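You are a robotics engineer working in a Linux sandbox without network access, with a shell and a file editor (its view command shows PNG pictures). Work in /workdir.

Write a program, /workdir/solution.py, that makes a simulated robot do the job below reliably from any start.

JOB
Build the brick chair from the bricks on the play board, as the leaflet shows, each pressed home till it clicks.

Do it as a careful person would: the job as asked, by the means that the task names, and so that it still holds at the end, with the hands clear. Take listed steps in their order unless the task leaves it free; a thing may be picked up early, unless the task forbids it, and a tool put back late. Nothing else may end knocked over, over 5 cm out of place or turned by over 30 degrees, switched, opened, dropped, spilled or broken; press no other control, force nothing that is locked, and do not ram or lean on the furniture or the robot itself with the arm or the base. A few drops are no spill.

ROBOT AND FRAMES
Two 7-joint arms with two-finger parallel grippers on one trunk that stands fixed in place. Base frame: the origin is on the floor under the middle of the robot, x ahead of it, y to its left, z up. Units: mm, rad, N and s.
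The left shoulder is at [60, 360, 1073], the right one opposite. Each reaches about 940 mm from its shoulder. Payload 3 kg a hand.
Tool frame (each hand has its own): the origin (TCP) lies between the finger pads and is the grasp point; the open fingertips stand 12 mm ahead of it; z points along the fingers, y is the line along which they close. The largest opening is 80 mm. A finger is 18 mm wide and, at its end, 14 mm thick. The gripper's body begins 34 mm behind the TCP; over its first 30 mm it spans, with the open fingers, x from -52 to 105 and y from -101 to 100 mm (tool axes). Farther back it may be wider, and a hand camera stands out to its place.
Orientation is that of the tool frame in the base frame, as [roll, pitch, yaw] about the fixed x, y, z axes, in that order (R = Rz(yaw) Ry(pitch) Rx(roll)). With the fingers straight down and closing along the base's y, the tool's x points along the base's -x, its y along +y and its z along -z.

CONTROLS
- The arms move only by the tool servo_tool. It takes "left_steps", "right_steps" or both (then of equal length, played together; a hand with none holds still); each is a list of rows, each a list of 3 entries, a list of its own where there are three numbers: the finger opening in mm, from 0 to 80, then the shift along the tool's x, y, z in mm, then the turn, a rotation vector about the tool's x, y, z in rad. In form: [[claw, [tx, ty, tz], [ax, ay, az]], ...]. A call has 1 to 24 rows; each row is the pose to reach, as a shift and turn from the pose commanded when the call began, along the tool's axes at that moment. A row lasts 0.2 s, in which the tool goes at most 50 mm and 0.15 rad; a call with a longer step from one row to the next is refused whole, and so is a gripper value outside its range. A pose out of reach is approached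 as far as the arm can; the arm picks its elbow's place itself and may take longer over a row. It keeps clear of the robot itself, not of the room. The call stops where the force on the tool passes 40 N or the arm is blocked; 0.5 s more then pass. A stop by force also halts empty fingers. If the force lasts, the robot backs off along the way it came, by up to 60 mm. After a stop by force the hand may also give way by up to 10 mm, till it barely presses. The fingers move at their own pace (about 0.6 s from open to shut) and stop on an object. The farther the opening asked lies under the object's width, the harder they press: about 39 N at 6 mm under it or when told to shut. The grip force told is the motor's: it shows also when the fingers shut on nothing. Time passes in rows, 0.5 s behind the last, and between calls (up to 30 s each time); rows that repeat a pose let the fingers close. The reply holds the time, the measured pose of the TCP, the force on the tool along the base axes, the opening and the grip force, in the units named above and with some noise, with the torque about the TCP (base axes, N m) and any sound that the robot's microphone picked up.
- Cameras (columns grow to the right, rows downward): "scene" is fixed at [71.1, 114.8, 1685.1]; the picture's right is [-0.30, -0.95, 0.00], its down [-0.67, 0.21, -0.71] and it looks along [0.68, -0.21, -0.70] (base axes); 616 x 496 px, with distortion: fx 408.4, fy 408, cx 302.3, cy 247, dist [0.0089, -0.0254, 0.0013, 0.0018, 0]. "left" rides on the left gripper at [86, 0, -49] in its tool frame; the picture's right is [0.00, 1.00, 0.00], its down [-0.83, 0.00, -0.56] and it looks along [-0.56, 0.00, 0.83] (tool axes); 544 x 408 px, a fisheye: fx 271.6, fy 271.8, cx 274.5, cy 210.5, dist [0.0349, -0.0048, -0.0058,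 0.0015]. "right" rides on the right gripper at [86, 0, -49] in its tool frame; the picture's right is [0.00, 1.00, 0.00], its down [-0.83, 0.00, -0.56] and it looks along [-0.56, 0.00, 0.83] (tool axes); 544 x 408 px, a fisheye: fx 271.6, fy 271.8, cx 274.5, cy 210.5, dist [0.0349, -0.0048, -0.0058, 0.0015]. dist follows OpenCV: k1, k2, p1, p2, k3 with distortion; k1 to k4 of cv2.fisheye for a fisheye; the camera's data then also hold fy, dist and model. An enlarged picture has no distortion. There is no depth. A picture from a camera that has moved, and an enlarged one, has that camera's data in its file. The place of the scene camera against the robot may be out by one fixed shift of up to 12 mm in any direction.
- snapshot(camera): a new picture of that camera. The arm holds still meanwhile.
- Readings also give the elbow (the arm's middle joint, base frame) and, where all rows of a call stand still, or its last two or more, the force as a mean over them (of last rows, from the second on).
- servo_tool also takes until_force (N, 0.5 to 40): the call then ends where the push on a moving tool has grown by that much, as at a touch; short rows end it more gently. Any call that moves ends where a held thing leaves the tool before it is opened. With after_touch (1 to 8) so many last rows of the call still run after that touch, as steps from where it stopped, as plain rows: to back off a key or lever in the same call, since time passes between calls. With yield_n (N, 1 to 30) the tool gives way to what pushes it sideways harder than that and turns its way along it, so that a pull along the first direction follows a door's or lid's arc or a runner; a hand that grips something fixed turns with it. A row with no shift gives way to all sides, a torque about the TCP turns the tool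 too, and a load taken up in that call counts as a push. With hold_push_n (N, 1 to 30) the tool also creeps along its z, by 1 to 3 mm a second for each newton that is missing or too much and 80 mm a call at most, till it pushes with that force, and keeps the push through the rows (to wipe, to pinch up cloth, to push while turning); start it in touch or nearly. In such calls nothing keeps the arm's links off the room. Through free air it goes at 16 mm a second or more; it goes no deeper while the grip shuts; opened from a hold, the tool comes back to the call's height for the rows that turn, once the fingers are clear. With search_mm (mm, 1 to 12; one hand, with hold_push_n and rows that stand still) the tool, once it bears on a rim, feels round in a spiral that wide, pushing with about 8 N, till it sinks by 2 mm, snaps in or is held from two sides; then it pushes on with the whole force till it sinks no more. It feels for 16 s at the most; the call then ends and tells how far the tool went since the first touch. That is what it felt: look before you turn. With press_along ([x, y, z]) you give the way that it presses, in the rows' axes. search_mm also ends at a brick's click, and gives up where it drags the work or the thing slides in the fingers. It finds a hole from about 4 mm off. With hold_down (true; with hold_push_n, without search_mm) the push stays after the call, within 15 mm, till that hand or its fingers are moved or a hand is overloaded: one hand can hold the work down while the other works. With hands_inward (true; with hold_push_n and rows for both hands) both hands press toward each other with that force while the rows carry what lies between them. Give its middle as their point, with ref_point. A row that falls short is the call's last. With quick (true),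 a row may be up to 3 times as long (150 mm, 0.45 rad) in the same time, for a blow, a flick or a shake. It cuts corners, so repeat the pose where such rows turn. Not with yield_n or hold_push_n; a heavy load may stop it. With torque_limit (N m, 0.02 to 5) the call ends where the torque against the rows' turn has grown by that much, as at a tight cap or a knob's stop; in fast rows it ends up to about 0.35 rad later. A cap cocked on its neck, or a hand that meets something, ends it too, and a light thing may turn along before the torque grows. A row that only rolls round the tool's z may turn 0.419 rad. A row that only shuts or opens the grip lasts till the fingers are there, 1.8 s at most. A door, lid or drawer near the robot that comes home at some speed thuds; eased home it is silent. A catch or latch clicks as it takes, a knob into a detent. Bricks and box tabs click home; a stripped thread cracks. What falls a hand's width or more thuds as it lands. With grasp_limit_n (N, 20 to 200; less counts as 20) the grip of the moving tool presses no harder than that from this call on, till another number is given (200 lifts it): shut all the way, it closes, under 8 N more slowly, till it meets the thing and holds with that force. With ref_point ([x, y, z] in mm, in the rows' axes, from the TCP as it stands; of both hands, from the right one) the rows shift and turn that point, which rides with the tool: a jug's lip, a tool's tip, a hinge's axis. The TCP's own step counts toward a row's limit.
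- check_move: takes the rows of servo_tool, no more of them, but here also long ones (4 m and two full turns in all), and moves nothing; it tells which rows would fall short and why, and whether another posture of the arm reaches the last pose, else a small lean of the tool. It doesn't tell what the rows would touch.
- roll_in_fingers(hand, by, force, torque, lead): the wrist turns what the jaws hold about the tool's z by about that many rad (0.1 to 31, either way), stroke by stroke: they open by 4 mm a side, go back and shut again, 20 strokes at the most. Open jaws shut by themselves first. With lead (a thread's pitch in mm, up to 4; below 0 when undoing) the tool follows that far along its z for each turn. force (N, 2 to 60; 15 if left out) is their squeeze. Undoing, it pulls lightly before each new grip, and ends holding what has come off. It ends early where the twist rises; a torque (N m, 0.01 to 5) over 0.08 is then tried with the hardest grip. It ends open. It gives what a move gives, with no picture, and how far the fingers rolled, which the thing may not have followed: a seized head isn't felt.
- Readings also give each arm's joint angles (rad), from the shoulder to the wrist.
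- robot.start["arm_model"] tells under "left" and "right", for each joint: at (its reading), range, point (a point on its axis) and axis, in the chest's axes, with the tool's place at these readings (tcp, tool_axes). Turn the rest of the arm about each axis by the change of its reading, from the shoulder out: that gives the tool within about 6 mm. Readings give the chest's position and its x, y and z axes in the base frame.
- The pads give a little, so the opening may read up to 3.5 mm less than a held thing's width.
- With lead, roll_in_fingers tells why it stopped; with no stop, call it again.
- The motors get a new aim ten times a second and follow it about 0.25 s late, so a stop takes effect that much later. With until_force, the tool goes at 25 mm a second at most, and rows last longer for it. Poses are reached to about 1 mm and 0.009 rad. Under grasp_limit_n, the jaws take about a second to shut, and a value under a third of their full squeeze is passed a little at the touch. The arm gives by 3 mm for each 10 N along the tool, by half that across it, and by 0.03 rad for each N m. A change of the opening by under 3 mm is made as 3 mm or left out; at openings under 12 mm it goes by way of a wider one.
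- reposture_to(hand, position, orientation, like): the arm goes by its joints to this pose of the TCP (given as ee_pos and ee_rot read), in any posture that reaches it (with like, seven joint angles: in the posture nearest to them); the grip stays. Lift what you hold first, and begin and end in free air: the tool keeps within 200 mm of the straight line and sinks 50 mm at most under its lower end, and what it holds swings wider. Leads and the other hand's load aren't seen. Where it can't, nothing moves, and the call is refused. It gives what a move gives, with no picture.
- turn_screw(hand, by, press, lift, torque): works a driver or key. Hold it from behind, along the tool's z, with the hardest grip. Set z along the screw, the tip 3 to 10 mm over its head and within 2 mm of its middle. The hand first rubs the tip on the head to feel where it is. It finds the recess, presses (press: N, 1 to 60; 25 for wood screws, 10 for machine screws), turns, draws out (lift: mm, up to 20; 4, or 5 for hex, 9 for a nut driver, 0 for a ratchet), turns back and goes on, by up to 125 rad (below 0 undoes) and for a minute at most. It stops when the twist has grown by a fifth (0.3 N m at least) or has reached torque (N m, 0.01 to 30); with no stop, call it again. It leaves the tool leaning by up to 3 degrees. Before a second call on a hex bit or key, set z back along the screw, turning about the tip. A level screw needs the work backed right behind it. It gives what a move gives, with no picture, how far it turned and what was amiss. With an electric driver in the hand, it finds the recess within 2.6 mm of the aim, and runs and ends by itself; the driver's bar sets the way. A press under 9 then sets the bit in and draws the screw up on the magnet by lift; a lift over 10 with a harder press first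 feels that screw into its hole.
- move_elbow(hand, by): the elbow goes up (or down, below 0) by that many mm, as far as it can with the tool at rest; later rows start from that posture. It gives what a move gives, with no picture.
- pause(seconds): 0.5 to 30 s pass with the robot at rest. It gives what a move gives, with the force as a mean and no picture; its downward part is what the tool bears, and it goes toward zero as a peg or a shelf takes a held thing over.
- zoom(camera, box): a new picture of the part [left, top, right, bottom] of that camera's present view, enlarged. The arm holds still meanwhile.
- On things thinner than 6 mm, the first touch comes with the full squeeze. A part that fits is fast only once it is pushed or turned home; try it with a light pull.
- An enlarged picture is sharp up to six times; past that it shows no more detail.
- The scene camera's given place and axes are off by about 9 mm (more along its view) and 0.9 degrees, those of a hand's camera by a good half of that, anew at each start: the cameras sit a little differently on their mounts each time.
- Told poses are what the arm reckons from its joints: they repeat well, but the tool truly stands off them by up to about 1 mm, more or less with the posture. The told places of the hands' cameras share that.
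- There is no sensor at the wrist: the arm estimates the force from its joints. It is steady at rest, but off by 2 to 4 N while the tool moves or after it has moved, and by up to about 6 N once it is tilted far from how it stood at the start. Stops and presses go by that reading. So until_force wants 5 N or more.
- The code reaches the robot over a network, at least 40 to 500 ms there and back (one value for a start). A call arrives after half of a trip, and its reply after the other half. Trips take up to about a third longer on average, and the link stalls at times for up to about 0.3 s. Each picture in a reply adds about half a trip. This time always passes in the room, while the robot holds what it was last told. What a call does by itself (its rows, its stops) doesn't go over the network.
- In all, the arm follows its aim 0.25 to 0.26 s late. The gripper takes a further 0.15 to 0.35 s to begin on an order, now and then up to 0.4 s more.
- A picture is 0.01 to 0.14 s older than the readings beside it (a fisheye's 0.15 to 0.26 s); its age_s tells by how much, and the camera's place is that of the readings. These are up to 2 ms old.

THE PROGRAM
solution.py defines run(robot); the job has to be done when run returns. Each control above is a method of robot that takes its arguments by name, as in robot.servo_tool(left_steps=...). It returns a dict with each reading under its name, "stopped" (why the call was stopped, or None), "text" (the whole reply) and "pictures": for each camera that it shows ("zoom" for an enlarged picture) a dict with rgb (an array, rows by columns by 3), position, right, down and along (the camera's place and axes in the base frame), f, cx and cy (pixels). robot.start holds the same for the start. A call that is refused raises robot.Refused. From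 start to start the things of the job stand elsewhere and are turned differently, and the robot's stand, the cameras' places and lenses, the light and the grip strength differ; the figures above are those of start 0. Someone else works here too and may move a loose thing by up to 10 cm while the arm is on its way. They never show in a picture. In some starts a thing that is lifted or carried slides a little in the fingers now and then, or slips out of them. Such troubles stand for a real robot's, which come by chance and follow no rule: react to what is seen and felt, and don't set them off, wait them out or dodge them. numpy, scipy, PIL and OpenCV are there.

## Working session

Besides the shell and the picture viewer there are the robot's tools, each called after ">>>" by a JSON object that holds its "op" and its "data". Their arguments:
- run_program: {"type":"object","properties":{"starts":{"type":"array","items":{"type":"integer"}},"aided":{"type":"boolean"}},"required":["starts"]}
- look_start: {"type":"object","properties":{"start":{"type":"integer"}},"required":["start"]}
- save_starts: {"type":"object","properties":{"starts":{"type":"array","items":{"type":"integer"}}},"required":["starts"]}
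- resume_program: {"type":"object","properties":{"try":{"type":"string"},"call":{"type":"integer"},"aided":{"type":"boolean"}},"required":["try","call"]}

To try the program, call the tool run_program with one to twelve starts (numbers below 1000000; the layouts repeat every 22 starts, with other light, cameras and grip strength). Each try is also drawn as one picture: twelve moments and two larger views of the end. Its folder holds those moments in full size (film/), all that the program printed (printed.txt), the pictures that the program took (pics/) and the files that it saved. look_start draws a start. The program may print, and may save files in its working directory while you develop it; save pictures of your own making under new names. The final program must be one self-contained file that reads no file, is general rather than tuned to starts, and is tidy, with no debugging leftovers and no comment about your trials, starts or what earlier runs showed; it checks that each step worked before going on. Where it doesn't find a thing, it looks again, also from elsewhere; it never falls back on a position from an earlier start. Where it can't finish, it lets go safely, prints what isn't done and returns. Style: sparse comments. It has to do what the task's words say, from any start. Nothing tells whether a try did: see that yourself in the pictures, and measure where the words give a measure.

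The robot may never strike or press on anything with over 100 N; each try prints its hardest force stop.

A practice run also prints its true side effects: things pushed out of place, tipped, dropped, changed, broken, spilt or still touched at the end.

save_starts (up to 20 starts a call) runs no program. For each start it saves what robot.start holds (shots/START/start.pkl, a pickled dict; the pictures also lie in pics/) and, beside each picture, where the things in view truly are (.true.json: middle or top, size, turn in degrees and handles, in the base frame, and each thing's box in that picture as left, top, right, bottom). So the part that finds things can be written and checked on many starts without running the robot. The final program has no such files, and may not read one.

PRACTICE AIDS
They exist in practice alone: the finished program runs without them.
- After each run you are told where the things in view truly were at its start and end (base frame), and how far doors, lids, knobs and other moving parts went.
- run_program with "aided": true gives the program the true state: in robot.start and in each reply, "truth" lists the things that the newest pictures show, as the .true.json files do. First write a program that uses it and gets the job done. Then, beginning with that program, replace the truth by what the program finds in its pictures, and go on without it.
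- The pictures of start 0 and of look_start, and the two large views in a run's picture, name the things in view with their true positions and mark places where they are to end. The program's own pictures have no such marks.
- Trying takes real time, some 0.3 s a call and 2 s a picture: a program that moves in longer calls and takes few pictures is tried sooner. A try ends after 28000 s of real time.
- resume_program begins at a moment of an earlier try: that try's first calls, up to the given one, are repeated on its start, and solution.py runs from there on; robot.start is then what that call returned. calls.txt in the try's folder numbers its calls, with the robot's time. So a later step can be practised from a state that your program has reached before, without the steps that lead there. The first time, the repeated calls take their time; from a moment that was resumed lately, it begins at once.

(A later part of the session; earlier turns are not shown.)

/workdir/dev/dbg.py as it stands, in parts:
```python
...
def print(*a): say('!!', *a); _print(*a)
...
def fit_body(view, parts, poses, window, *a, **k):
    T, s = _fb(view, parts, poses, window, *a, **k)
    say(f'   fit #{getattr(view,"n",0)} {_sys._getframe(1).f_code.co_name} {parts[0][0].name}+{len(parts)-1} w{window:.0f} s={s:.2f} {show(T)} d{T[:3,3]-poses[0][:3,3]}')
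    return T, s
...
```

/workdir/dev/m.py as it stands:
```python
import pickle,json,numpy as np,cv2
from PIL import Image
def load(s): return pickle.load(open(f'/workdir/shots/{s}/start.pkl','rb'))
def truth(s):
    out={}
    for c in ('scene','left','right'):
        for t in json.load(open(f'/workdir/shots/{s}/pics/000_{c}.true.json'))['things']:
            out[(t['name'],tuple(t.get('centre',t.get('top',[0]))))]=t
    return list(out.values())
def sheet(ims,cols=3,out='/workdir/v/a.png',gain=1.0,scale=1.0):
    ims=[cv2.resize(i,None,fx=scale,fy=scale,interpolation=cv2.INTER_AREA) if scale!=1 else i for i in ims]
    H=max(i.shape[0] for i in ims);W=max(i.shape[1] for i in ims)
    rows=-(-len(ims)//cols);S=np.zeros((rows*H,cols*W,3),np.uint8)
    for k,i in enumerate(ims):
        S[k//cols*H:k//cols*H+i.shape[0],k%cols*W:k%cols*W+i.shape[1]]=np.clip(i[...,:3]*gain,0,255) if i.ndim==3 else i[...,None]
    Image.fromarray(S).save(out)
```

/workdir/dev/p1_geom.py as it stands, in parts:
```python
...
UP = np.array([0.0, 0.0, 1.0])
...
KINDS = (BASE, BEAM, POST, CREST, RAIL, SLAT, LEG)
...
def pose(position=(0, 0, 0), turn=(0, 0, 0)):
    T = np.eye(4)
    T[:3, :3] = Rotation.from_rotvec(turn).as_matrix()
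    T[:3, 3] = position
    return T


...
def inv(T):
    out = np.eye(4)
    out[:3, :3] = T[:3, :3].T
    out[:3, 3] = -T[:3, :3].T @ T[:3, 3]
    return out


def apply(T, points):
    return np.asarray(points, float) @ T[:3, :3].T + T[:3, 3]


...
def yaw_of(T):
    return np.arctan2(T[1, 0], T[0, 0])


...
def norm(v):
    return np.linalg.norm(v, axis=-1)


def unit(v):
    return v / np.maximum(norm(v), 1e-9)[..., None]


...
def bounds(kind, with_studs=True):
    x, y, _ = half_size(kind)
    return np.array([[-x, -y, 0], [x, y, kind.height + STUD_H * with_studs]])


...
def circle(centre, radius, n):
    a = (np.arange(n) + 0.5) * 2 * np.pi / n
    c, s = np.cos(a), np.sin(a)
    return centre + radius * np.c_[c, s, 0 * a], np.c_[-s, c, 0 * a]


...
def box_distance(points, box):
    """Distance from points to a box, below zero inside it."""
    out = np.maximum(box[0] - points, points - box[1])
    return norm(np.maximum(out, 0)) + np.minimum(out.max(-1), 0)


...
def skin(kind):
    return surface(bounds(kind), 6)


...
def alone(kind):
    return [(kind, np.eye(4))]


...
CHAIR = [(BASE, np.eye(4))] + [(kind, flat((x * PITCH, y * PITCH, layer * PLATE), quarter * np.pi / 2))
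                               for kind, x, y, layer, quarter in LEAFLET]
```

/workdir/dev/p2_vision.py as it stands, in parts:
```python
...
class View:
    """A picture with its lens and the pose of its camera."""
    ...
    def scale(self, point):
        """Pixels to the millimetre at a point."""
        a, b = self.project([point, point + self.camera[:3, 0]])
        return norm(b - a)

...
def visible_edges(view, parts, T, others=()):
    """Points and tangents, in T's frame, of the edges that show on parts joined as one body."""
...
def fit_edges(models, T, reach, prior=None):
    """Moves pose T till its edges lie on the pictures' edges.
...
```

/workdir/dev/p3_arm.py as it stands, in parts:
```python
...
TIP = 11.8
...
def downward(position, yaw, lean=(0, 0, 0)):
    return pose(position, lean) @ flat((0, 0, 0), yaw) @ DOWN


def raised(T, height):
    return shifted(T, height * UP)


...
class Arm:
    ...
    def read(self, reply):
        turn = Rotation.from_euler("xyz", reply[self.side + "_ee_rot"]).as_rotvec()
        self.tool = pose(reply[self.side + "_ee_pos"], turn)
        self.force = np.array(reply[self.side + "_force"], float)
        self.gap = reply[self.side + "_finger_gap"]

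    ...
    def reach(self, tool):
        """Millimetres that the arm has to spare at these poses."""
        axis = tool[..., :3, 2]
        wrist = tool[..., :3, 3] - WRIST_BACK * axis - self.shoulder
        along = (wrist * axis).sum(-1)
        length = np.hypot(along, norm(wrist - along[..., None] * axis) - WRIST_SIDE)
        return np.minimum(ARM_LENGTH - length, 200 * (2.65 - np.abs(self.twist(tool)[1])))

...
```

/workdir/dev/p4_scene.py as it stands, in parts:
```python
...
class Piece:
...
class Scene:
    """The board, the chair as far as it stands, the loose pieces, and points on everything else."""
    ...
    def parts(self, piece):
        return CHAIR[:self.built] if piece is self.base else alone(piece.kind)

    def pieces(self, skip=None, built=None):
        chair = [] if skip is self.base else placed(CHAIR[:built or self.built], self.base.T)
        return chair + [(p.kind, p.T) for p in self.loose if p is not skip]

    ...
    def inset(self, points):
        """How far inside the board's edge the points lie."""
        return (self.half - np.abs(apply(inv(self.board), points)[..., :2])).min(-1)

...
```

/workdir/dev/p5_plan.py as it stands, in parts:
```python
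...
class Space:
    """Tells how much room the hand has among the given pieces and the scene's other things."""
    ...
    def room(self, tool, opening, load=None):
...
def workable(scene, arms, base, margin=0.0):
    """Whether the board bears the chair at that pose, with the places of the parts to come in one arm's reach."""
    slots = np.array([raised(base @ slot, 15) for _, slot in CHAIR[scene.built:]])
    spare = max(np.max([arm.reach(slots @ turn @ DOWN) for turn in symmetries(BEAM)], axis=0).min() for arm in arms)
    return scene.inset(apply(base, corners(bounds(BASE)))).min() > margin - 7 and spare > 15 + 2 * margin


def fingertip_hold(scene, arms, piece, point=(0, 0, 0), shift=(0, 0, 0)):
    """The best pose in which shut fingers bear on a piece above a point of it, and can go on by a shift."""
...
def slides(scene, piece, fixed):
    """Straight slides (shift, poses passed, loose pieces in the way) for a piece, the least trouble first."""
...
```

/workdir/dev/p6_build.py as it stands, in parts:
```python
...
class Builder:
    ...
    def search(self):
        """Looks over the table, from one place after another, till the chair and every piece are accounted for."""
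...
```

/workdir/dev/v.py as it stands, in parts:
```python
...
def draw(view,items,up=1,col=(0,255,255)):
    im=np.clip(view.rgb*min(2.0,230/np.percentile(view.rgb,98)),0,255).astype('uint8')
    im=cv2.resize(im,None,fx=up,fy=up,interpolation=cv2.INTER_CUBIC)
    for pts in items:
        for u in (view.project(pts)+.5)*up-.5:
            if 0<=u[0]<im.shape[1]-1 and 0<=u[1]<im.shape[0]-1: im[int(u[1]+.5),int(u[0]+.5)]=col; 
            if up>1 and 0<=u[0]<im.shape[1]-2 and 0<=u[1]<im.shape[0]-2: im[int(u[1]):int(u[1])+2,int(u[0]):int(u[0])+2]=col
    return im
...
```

```bash
cd /workdir/dev && cat > d.py <<'E'
from v import *
import re
def dump(run):
    D=pickle.load(open(f'/workdir/runs/{run}/dump.pkl','rb'));D['by']={v['n']:v for v in D['views']};return D
def view_of(d):
    v=View(dict(rgb=cv2.imdecode(d['jpg'],1),f=d['focal'][0],fy=d['focal'][1],cx=d['centre'][0],cy=d['centre'][1],dist=d['dist'],model='fisheye' if d['dist'] is not None else None),d['camera'],d['tool'],d['gap'],d['gains']);return v
def scene_of(s):
    sc=Scene(s['base'],s['board'],s['half']);sc.built=s['built'];sc.loose=[Piece(KINDS[k],T) for k,T in s['loose']];sc.clutter=s['clutter']
    return sc,(s['held'] and Piece(KINDS[s['held'][0]],s['held'][1]))
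class R0:
    Refused=ValueError
    def __init__(s,n): s.start=load(n%22)
def arms_of(n): r=R0(n);return [Arm(r,'left'),Arm(r,'right')]
def show(T): return f'{T[:3,3]} y{np.degrees(yaw_of(T)):.1f} t{np.degrees(T[:2,2])}'
E
cat > t12.py <<'E'
from d import *
run=sys.argv[1];D=dump(run);L=open(f'/workdir/runs/{run}/log.txt').read().split('\n');ims=[]
for i,l in enumerate(L):
    if l.startswith('> press_home'):
        n=int(re.search(r'#(\d+)',L[i-1])[1]);d=D['by'][n];v=view_of(d);sc,held=scene_of(d['state'])
        oth=sc.pieces(sc.base)+[(held.kind,v.tool@held.T)]
        T,s=fit_body(v,sc.parts(sc.base),[sc.base.T],10,oth);slot=CHAIR[sc.built][1];kind=CHAIR[sc.built][0]
        p,t=visible_edges(v,sc.parts(sc.base),T,oth);k=box_distance(apply(inv(slot),p),bounds(kind))<14
        T2,s2=fit_edges([(v,p[k],t[k])],T,0.8,(T,[2,2,2,.003,.003,.005]))
        print(sc.built,d['side'],f'{s:.2f} {s2:.2f}',k.sum(),len(k),(T2@slot-T@slot)[:3,3],'px/mm %.1f'%v.scale((T@slot)[:3,3]),np.degrees(T[:2,2]))
        if sc.built in(12,3) and len(ims)<4: ims.append(draw(v,[apply(T,p),apply(v.tool@held.T,visible_edges(v,alone(kind),v.tool@held.T)[0])],2))
sheet(ims[:2],2)
E
OMP_NUM_THREADS=1 python3 t12.py 013_start0
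```

```text
1 right 0.68 0.64 254 868 [ 0.13  0.14 -0.18] px/mm 3.5 [0.12 0.21]
1 right 0.61 0.62 136 890 [ 0.17  0.29 -0.18] px/mm 3.3 [0.04 0.39]
2 right 0.64 0.61 284 813 [ 0.13  0.29 -0.38] px/mm 3.1 [0.1 0.2]
3 left 0.58 0.52 305 2243 [-0.1   0.02  0.17] px/mm 1.4 [0.18 0.09]
4 left 0.59 0.55 326 1481 [-0.24  0.27  0.3 ] px/mm 2.3 [0.28 0.04]
5 right 0.67 0.69 66 1266 [0.03 0.17 0.13] px/mm 2.9 [0.11 0.28]
6 right 0.62 0.57 132 1258 [0.09 0.12 0.05] px/mm 2.1 [-0.09  0.32]
7 left 0.63 0.56 240 1264 [-0.18  0.1   0.06] px/mm 2.3 [-0.06 -0.22]
8 left 0.68 0.79 87 1408 [ 0.07 -0.11 -0.2 ] px/mm 2.5 [-0.06 -0.2 ]
9 right 0.63 0.61 174 1304 [-0.03 -0.1   0.09] px/mm 3.6 [0.01 0.25]
10 right 0.57 0.67 178 1151 [-0.15 -0.24  0.31] px/mm 3.1 [0.02 0.25]
11 left 0.67 0.66 98 1828 [ 0.22 -0.08 -0.05] px/mm 2.7 [ 0.01 -0.09]
12 left 0.67 0.65 225 2497 [-0.09 -0.2  -0.25] px/mm 2.4 [-0.21 -0.01]
12 left 0.66 0.57 88 2296 [-0.33 -0.56 -0.51] px/mm 2.2 [-0.24  0.01]
12 left 0.61 0.57 84 2307 [-0.27 -0.34 -0.34] px/mm 1.6 [-0.32 -0.03]
12 left 0.65 0.55 100 2320 [-0.29 -0.38 -0.35] px/mm 2.3 [-0.18  0.03]
13 right 0.64 0.63 229 1036 [ 0.    0.12 -0.1 ] px/mm 3.4 [0.13 0.24]
14 left 0.69 0.69 85 1903 [ 0.23 -0.12 -0.1 ] px/mm 3.2 [ 0.09 -0.07]
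```

View /workdir/v/a.png

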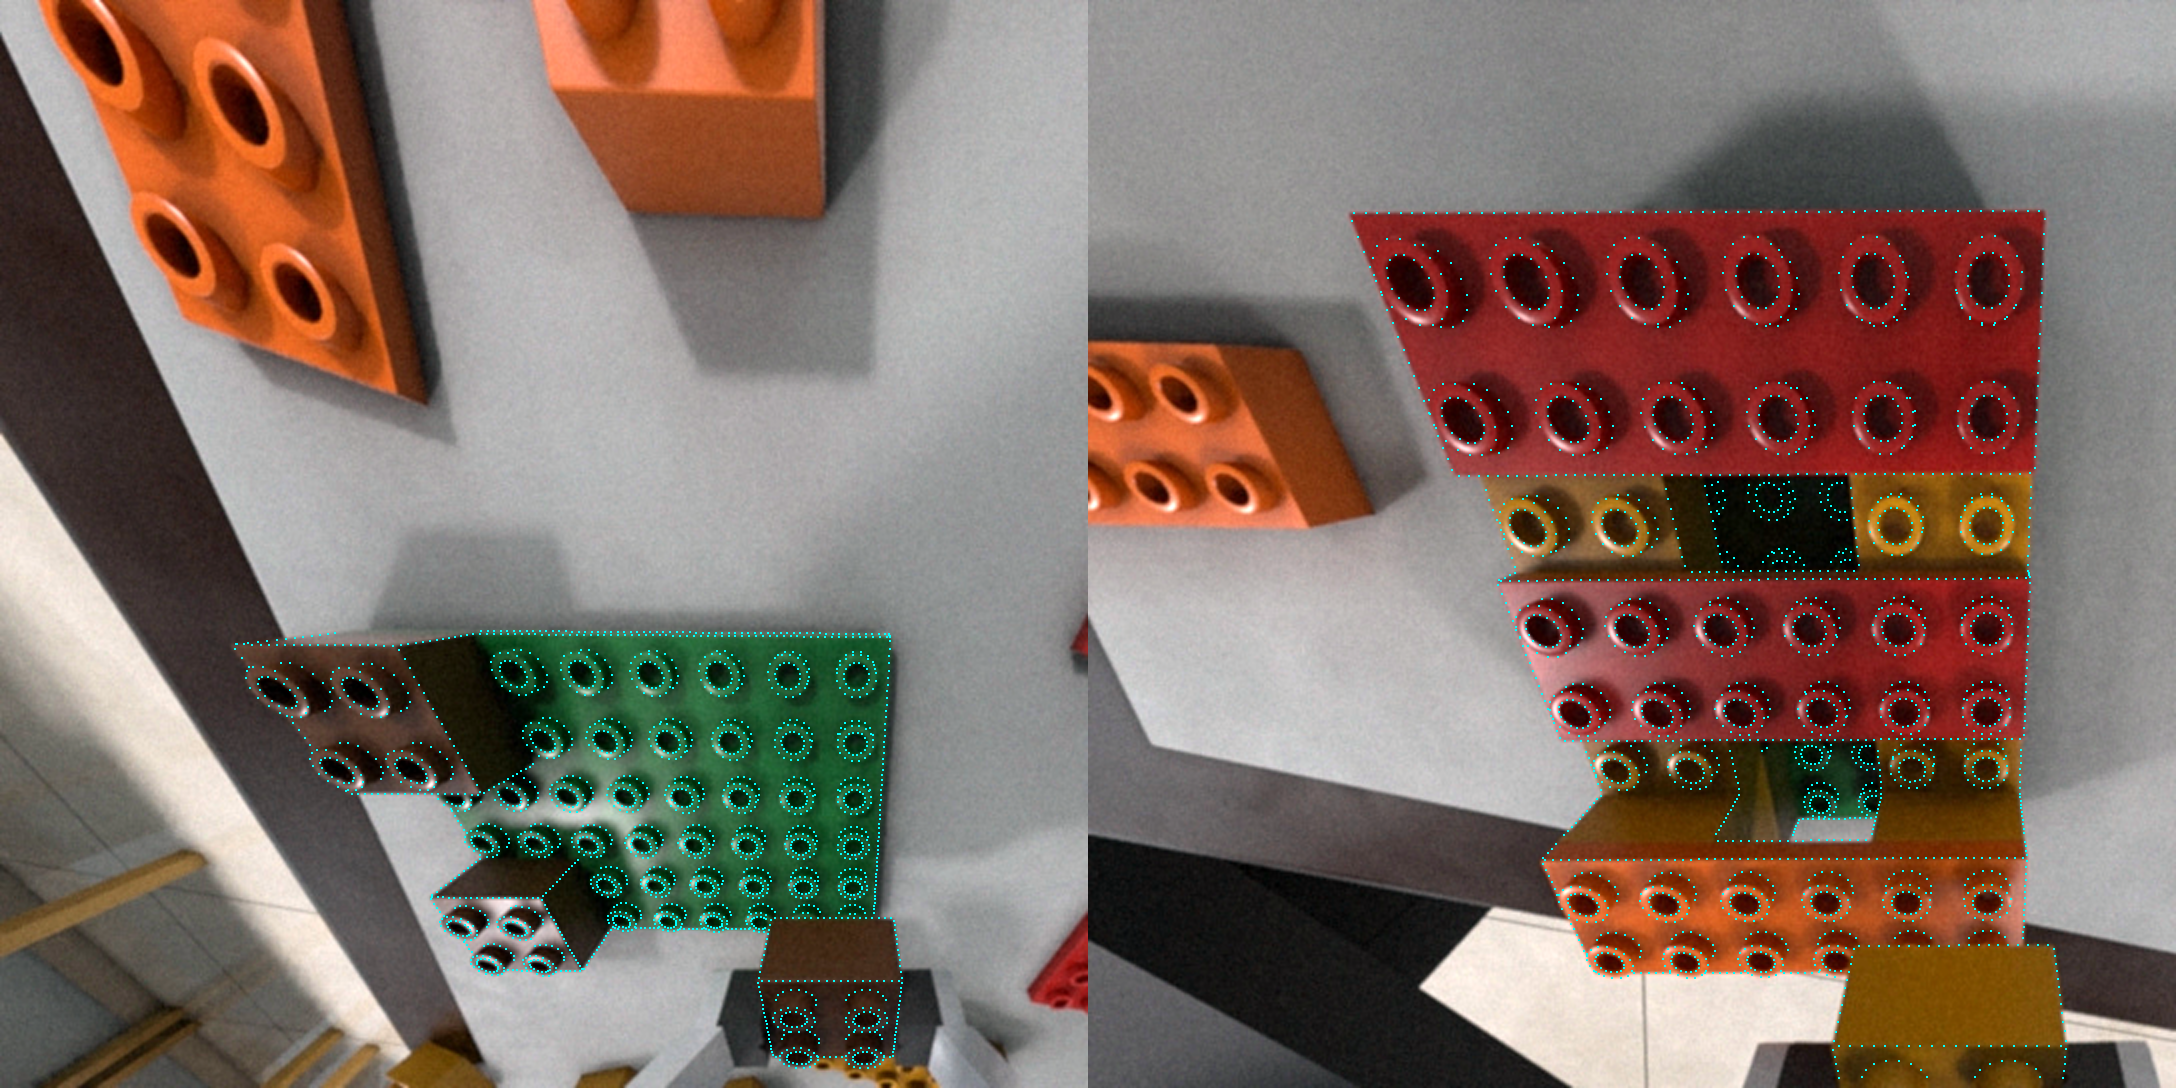

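```bash
cd /workdir/dev && cat > t13.py <<'E'
from d import *
D=dump('013_start19');sc,_=scene_of(D['state']);arms=arms_of(19)
print(show(sc.base.T),show(sc.board),sc.half,len(sc.loose),sc.inset(sc.base.T[:3,3]))
S=slides(sc,sc.base,[]);print(len(S))
print([(s[0][:2].round(),len(s[2])) for s in S if workable(sc,arms,s[1][-1][1],12)])
print(fingertip_hold(sc,arms,sc.base))
c=sc.clutter;d=norm(c[:,:2]-sc.base.T[:2,3]);print(c[np.argsort(d)[::8][:12]],np.sort(d)[:3])
def topmap(sc):
    im=np.full((700,900,3),60,np.uint8)
    def px(p): return np.int32(np.c_[450-np.array(p)[:,1]*.8, 700-(np.array(p)[:,0]-300)*.8])
    cv2.polylines(im,[px(apply(sc.board,[(x*sc.half[0],y*sc.half[1],0) for x,y in((1,1),(1,-1),(-1,-1),(-1,1))]))],True,(255,255,255))
    for k,T in sc.pieces():
        for p in px(apply(T,skin(k))): cv2.circle(im,tuple(map(int,p)),1,{'green':(0,160,0),'yellow':(230,200,0),'orange':(255,120,0),'red':(220,0,0),'brown':(120,70,30)}[k.colour])
    c=sc.clutter[np.argsort(sc.clutter[:,2])]
    for p,z in zip(px(c),c[:,2]): cv2.circle(im,tuple(map(int,p)),2,(0,min(255,z-780),255),-1)
    return im
sheet([topmap(sc),cv2.resize(view_of([v for v in D['views'] if v['dist'] is not None][11]).rgb,None,fx=1.6,fy=1.6)],2,gain=1.2)
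E
OMP_NUM_THREADS=1 timeout 300 python3 t13.py
```

```text
[907.1  -62.7  788.05] y74.6 t[ 0.29 -0.1 ] [753.19 -64.75 788.06] y135.0 t[0. 0.] [248.19 169.71] 14 59.43079180127921
82
[(array([-230.,    0.]), 3), (array([-212.,   88.]), 4)]
None
[[ 970.85   71.85  803.29]
 [ 965.24   83.1   818.71]
 [1027.09   45.48  803.29]
 [ 990.32   82.62  806.02]
 [ 986.08   89.86  818.71]
 [1047.85   44.58  821.88]
 [1069.94   16.59  793.08]
 [1075.32   15.64  798.71]
 [ 970.93  117.12  792.92]
 [1098.21  -26.8   798.71]
 [ 987.06  116.    796.65]
 [1058.87   64.3   835.04]] [148.89 151.44 151.85]
```

View /workdir/v/a.png

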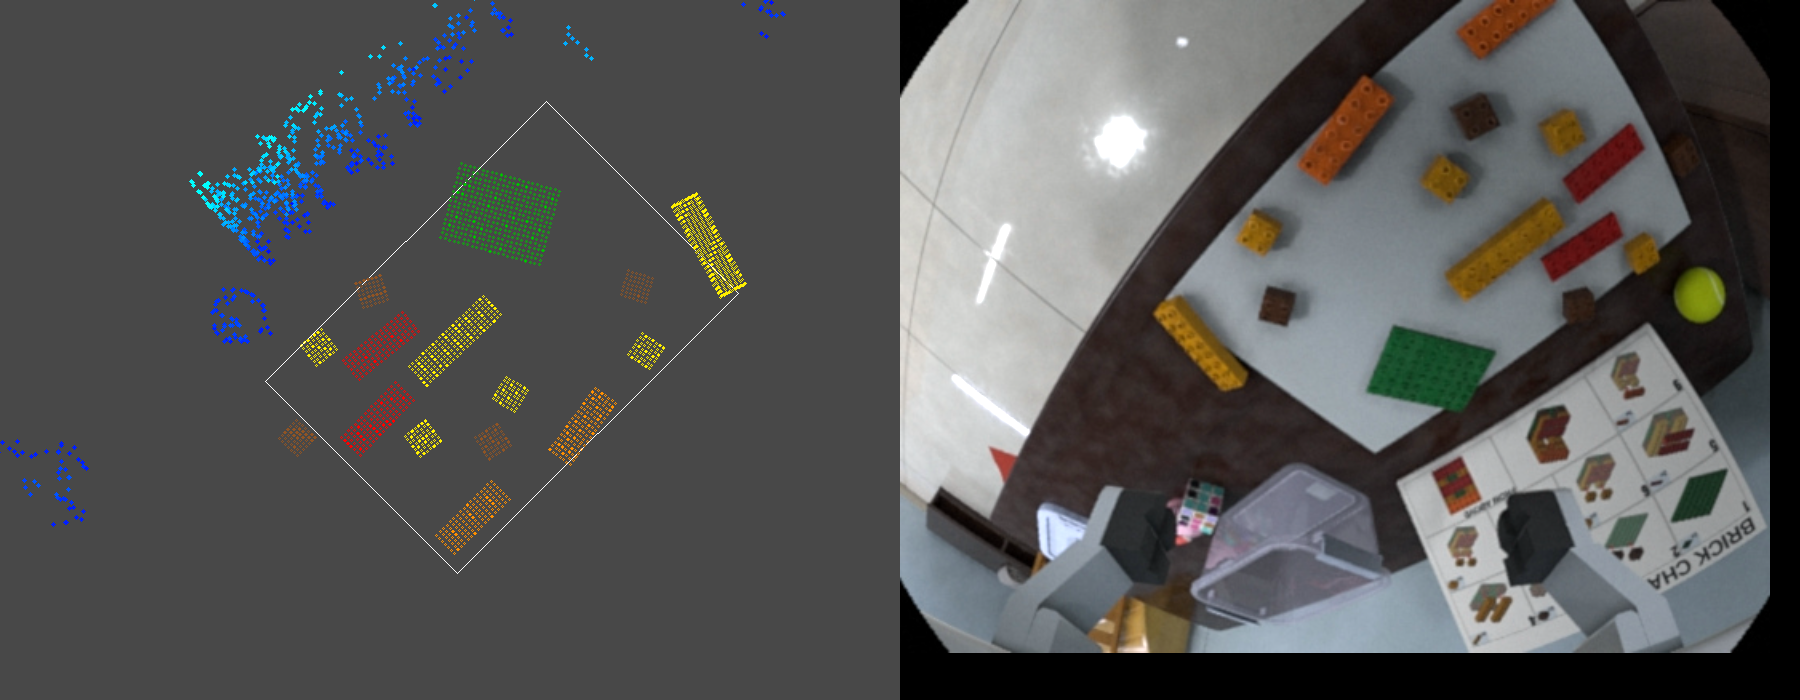

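```bash
cd /workdir/dev && grep -h 'check' ../runs/013_start0/log.txt | cut -c1-330 | head -4; grep -B3 -A2 'no free way' ../runs/013_start0/log.txt | cut -c1-200|tail -3; cat > t14.py <<'E'
from d import *
rows=[]
for f in glob.glob('/workdir/runs/01[3-9]_*/log.txt'):
    for l in open(f):
        m=re.search(r'#\d+ ([lr]) servo t\S+ \[([^\]]*)\].* tw (\S+) j7 (\S+)',l)
        if m:
            sg=1 if m[1]=='l' else -1;p=np.array(m[2].split(),float)-[60,360*sg,1073];rows.append((sg,np.arctan2(p[1],p[0])*sg,norm(p[:2]),p[2],float(m[3])*sg,float(m[4])*sg))
R=np.array(rows);print(len(R))
A=np.c_[R[:,4],R[:,1],R[:,2]/1000,R[:,1]*R[:,2]/1000,np.ones(len(R))];c=np.linalg.lstsq(A,R[:,5],rcond=None)[0];print(c,np.percentile(np.abs(A@c-R[:,5]),[50,90,100]))
print(np.percentile(R[:,5]-R[:,4],[0,5,50,95,100]));print(R[np.argsort(np.abs(R[:,5]-R[:,4]))[-8:]])
print(load(0)['arm_model']['left']['range'])
D=dump('013_start19');sc,_=scene_of(D['state']);arm=arms_of(19)[1];top=apply(sc.base.T,(0,0,10.8));S=Space(sc,sc.pieces())
for lean in(.4,.6,.8):
  for yaw in np.arange(12)*np.pi/6:
    tool = downward(top, yaw, lean * unit(np.cross(top - arm.shoulder, UP))) @ pose((0, 0, -TIP));tool=raised(tool,10)
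    if S.room(tool,0)>-5:print(lean,round(yaw,1),round(arm.reach(tool)),round(S.room(tool,0)),end=' | ')
E
OMP_NUM_THREADS=1 timeout 300 python3 t14.py
```

```text
    #249 l check tNone [725.1 178.9 848.5] F[-0.7 -1.2 -1.2] g30.8     left hand would fall short: row 15 (row 15: joint 2, 7 at its end (1 is at the shoulder); short by 5.0 mm and 1.885 rad; another posture of the arm reaches the last pose)
    #250 l check tNone [725.1 178.9 848.5] F[-0.7 -1.2 -1.2] g30.8     left hand would fall short: row 16 (row 16: joint 2, 7 at its end (1 is at the shoulder); short by 4.0 mm and 1.885 rad; another posture of the arm reaches the last pose)
    #251 l check tNone [725.1 178.9 848.5] F[-0.7 -1.2 -1.2] g30.8     left hand would fall short: row 16, 17 (row 16: joint 2, 7 at its end (1 is at the shoulder); short by 4.0 mm and 1.885 rad; another posture of the arm reaches the last pose)
    #252 l check tNone [725.1 178.9 848.5] F[-0.7 -1.2 -1.2] g30.8     left hand would fall short: row 17, 18 (row 17: joint 2, 7 at its end (1 is at the shoulder); short by 7.0 mm and 1.868 rad; another posture of the arm reaches the last pose)
!! Trying again: the left hand finds no free way
> mount [built 4, cpu 34]
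    #265 l servo t312.9 [560.6  80.6 841.5] F[-0.5  0.6 -1.4] g30.8 rows 16 err [-0.06  0.07 -0.18] 4 tw 0.78 j7 0.24    
127
[ 0.47  0.16  0.72  0.03 -0.52] [0.32 0.76 1.76]
[-2.05 -1.42 -0.57  0.92  1.65]
[[  -1.     -0.48  415.31   64.7     1.26   -0.35]
 [  -1.     -0.58  663.47  -33.3     1.17   -0.45]
 [  -1.     -0.47  415.98   65.      1.26   -0.36]
 [  -1.     -0.27  586.73 -268.9    -0.03    1.6 ]
 [  -1.     -0.26  588.24 -224.     -0.07    1.58]
 [  -1.     -0.48  415.45   65.2     1.26   -0.4 ]
 [  -1.     -0.27  816.64 -216.5     1.41   -0.63]
 [  -1.     -0.28  815.8  -264.7     1.41   -0.64]]
[[-2.86234, 2.86234], [-1.72788, 1.72788], [-2.86234, 2.86234], [0.10472, 3.03687], [-2.86234, 2.86234], [-0.57596, 3.12414], [-3.64774, 2.07694]]
0.4 0.0 -19 -2 | 0.4 0.5 -19 5 | 0.4 1.0 -19 0 | 0.4 1.6 -19 1 | 0.4 2.1 -19 4 | 0.4 2.6 -19 3 | 0.4 3.1 -19 5 | 0.4 3.7 -19 5 | 0.4 4.2 -83 -4 | 0.4 4.7 -19 1 | 0.4 5.2 -19 4 | 0.4 5.8 -19 -4 | 0.6 3.1 5 3 | 0.6 3.7 5 3 | 
```

```bash
cd /workdir/dev && sed -i 's/float(m\[4\])\*sg))/float(m[4])+.785))/' t14.py && sed -i '/^print(load(0)/,$d' t14.py && OMP_NUM_THREADS=1 timeout 300 python3 t14.py; grep -B8 'check' ../runs/013_start0/log.txt | cut -c1-170 | head -9; grep -B9 'check' ../runs/012_start4/log.txt | cut -c1-230 | head -11
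```

```text
127
[ 0.9   0.   -0.26 -0.19  0.28] [0.09 0.28 0.95]
[-0.79 -0.12  0.12  0.51  0.58]
[[   1.     -0.38  435.42 -227.1    -0.4     0.12]
 [   1.     -0.21  579.07 -222.6    -0.59   -0.06]
 [   1.     -0.32  441.87 -227.3    -0.48    0.06]
 [   1.     -0.6   531.97 -199.     -0.25    0.29]
 [   1.     -0.66  499.33 -214.9    -0.22    0.34]
 [   1.     -0.21  579.26 -271.7    -0.59   -0.01]
 [  -1.     -0.26  588.24 -224.     -0.07   -0.8 ]
 [  -1.     -0.27  586.73 -268.9    -0.03   -0.82]]
    #239 l servo t297.1 [725.4 178.3 857.8] F[-1.7 -1.2  0.4] g49.9 rows 16 err [0.18 0.78 0.04] 6 tw 2.17 j7 1.52    
   fit #241 locate brown 2x2 brick+0 w10 s=0.84 [726.14 180.14 789.23] y64.1 t[-0.15 -0.37] d[0.32 1.39 0.36]
    #243 l servo t299.5 [725.7 179.1 838.5] F[ 0.4 -0.5  1.4] g45.6 rows 2 err [ 0.05 -0.    0.36] 5    
    #244 l servo t301.7 [725.4 179.1 808.1] F[-2.   2.7  1.2] g45.6 rows 8 err [-0.25 -0.   -0.04] 5 tw 2.17 j7 1.52 {'until_force': 9}   
    #245 l servo t303.4 [725.4 179.  808.2] F[-2.1  2.6  1.1] g30.8 rows 1 err [-0.25 -0.1   0.06] 5    
    #246 l servo t304.8 [725.1 178.9 848.5] F[-0.7 -1.3 -1.1] g30.8 rows 4 err [-0.3 -0.1  0.3] 0    
   fit #248 measure_held brown 2x2 brick+0 w4 s=0.76 [726.37 179.85 829.61] y64.1 t[0.21 0.02] d[0.18 0.18 0.5 ]
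> mount [built 4, cpu 32]
    #249 l check tNone [725.1 178.9 848.5] F[-0.7 -1.2 -1.2] g30.8     left hand would fall short: row 15 (row 15: joint 2, 7 at its end (1 is at the shoulder); short by 
    #464 l servo t692.4 [555.6 -88.3 882.2] F[-0.8  1.7  1.9] g30.9 rows 2 err [-1.39  0.63 -4.01] 9    
    #465 l servo t693.4 [556.  -88.4 879.8] F[0.4 1.8 3.2] g30.9 rows 2 err [-0.99  0.53 -3.21] 8    
    #467 l servo t710.2 [555.7 -86.9 876.4] F[-0.5  1.5  1.5] g30.9 rows 2 err [-1.29  2.03 -6.61] 16 {'hold_push_n': 26, 'search_mm': 3} click stopped in row 2 (left hand): it sank and bears again, or is held from two sides; the 
X 12 yellow 2x2 brick l off 0.0 [-0.07 -0.43  5.54] [ 0.31 -0.2   3.15] 1N -> [-0.99  0.56 -0.26] 16s click 1 it sank and bears again, or is held from two 
    #468 l servo t711.7 [555.8 -87.1 876.4] F[ 0.1  0.9 -0.5] g36.0 rows 1 err [ 0.1 -0.2  0. ] 0    
    #469 l servo t713.2 [556.4 -87.9 925.6] F[-0.5  0.7  1.5] g36.0 rows 4 err [ 0.6 -0.8 -0.8] 0    
   fit #471 locate green base plate+12 w5 s=0.78 [567.86 -30.46 789.37] y43.0 t[ 0.23 -0.29] d[-1.96  1.01  0.05]
> pick [built 13, cpu 47] G(yellow 2x2 brick [828.47  28.45 787.21] y39.2 t[-0.18 -0.26] right cost 93 open 46 direct False lean [ 16.56 -20.16] spare 15) 
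    #473 l servo t720.0 [ 330.6  479.4 1178. ] F[-1.   1.4 -0.5] g36.0 rows 18 err [ 0.3 -0.5  0. ] 4    
    #474 r check tNone [ 331.1 -480.2 1178.2] F[ 1.2 -0.5  2.5] g49.6     right hand would fall short: row 15, 16, 17, 18 (row 15: joint 7 at its end (1 is at the shoulder); short by 5.0 mm and 0.716 rad; another posture of the ar
    #475 r check tNone [ 331.1 -480.2 1178.2] F[ 1.2 -0.5  2.5] g49.6     right hand would fall short: row 16, 17, 18, 19, 20, 21, 22, 23 (row 16: joint 7 at its end (1 is at the shoulder); short by 5.0 mm and 0.838 rad; another p
```

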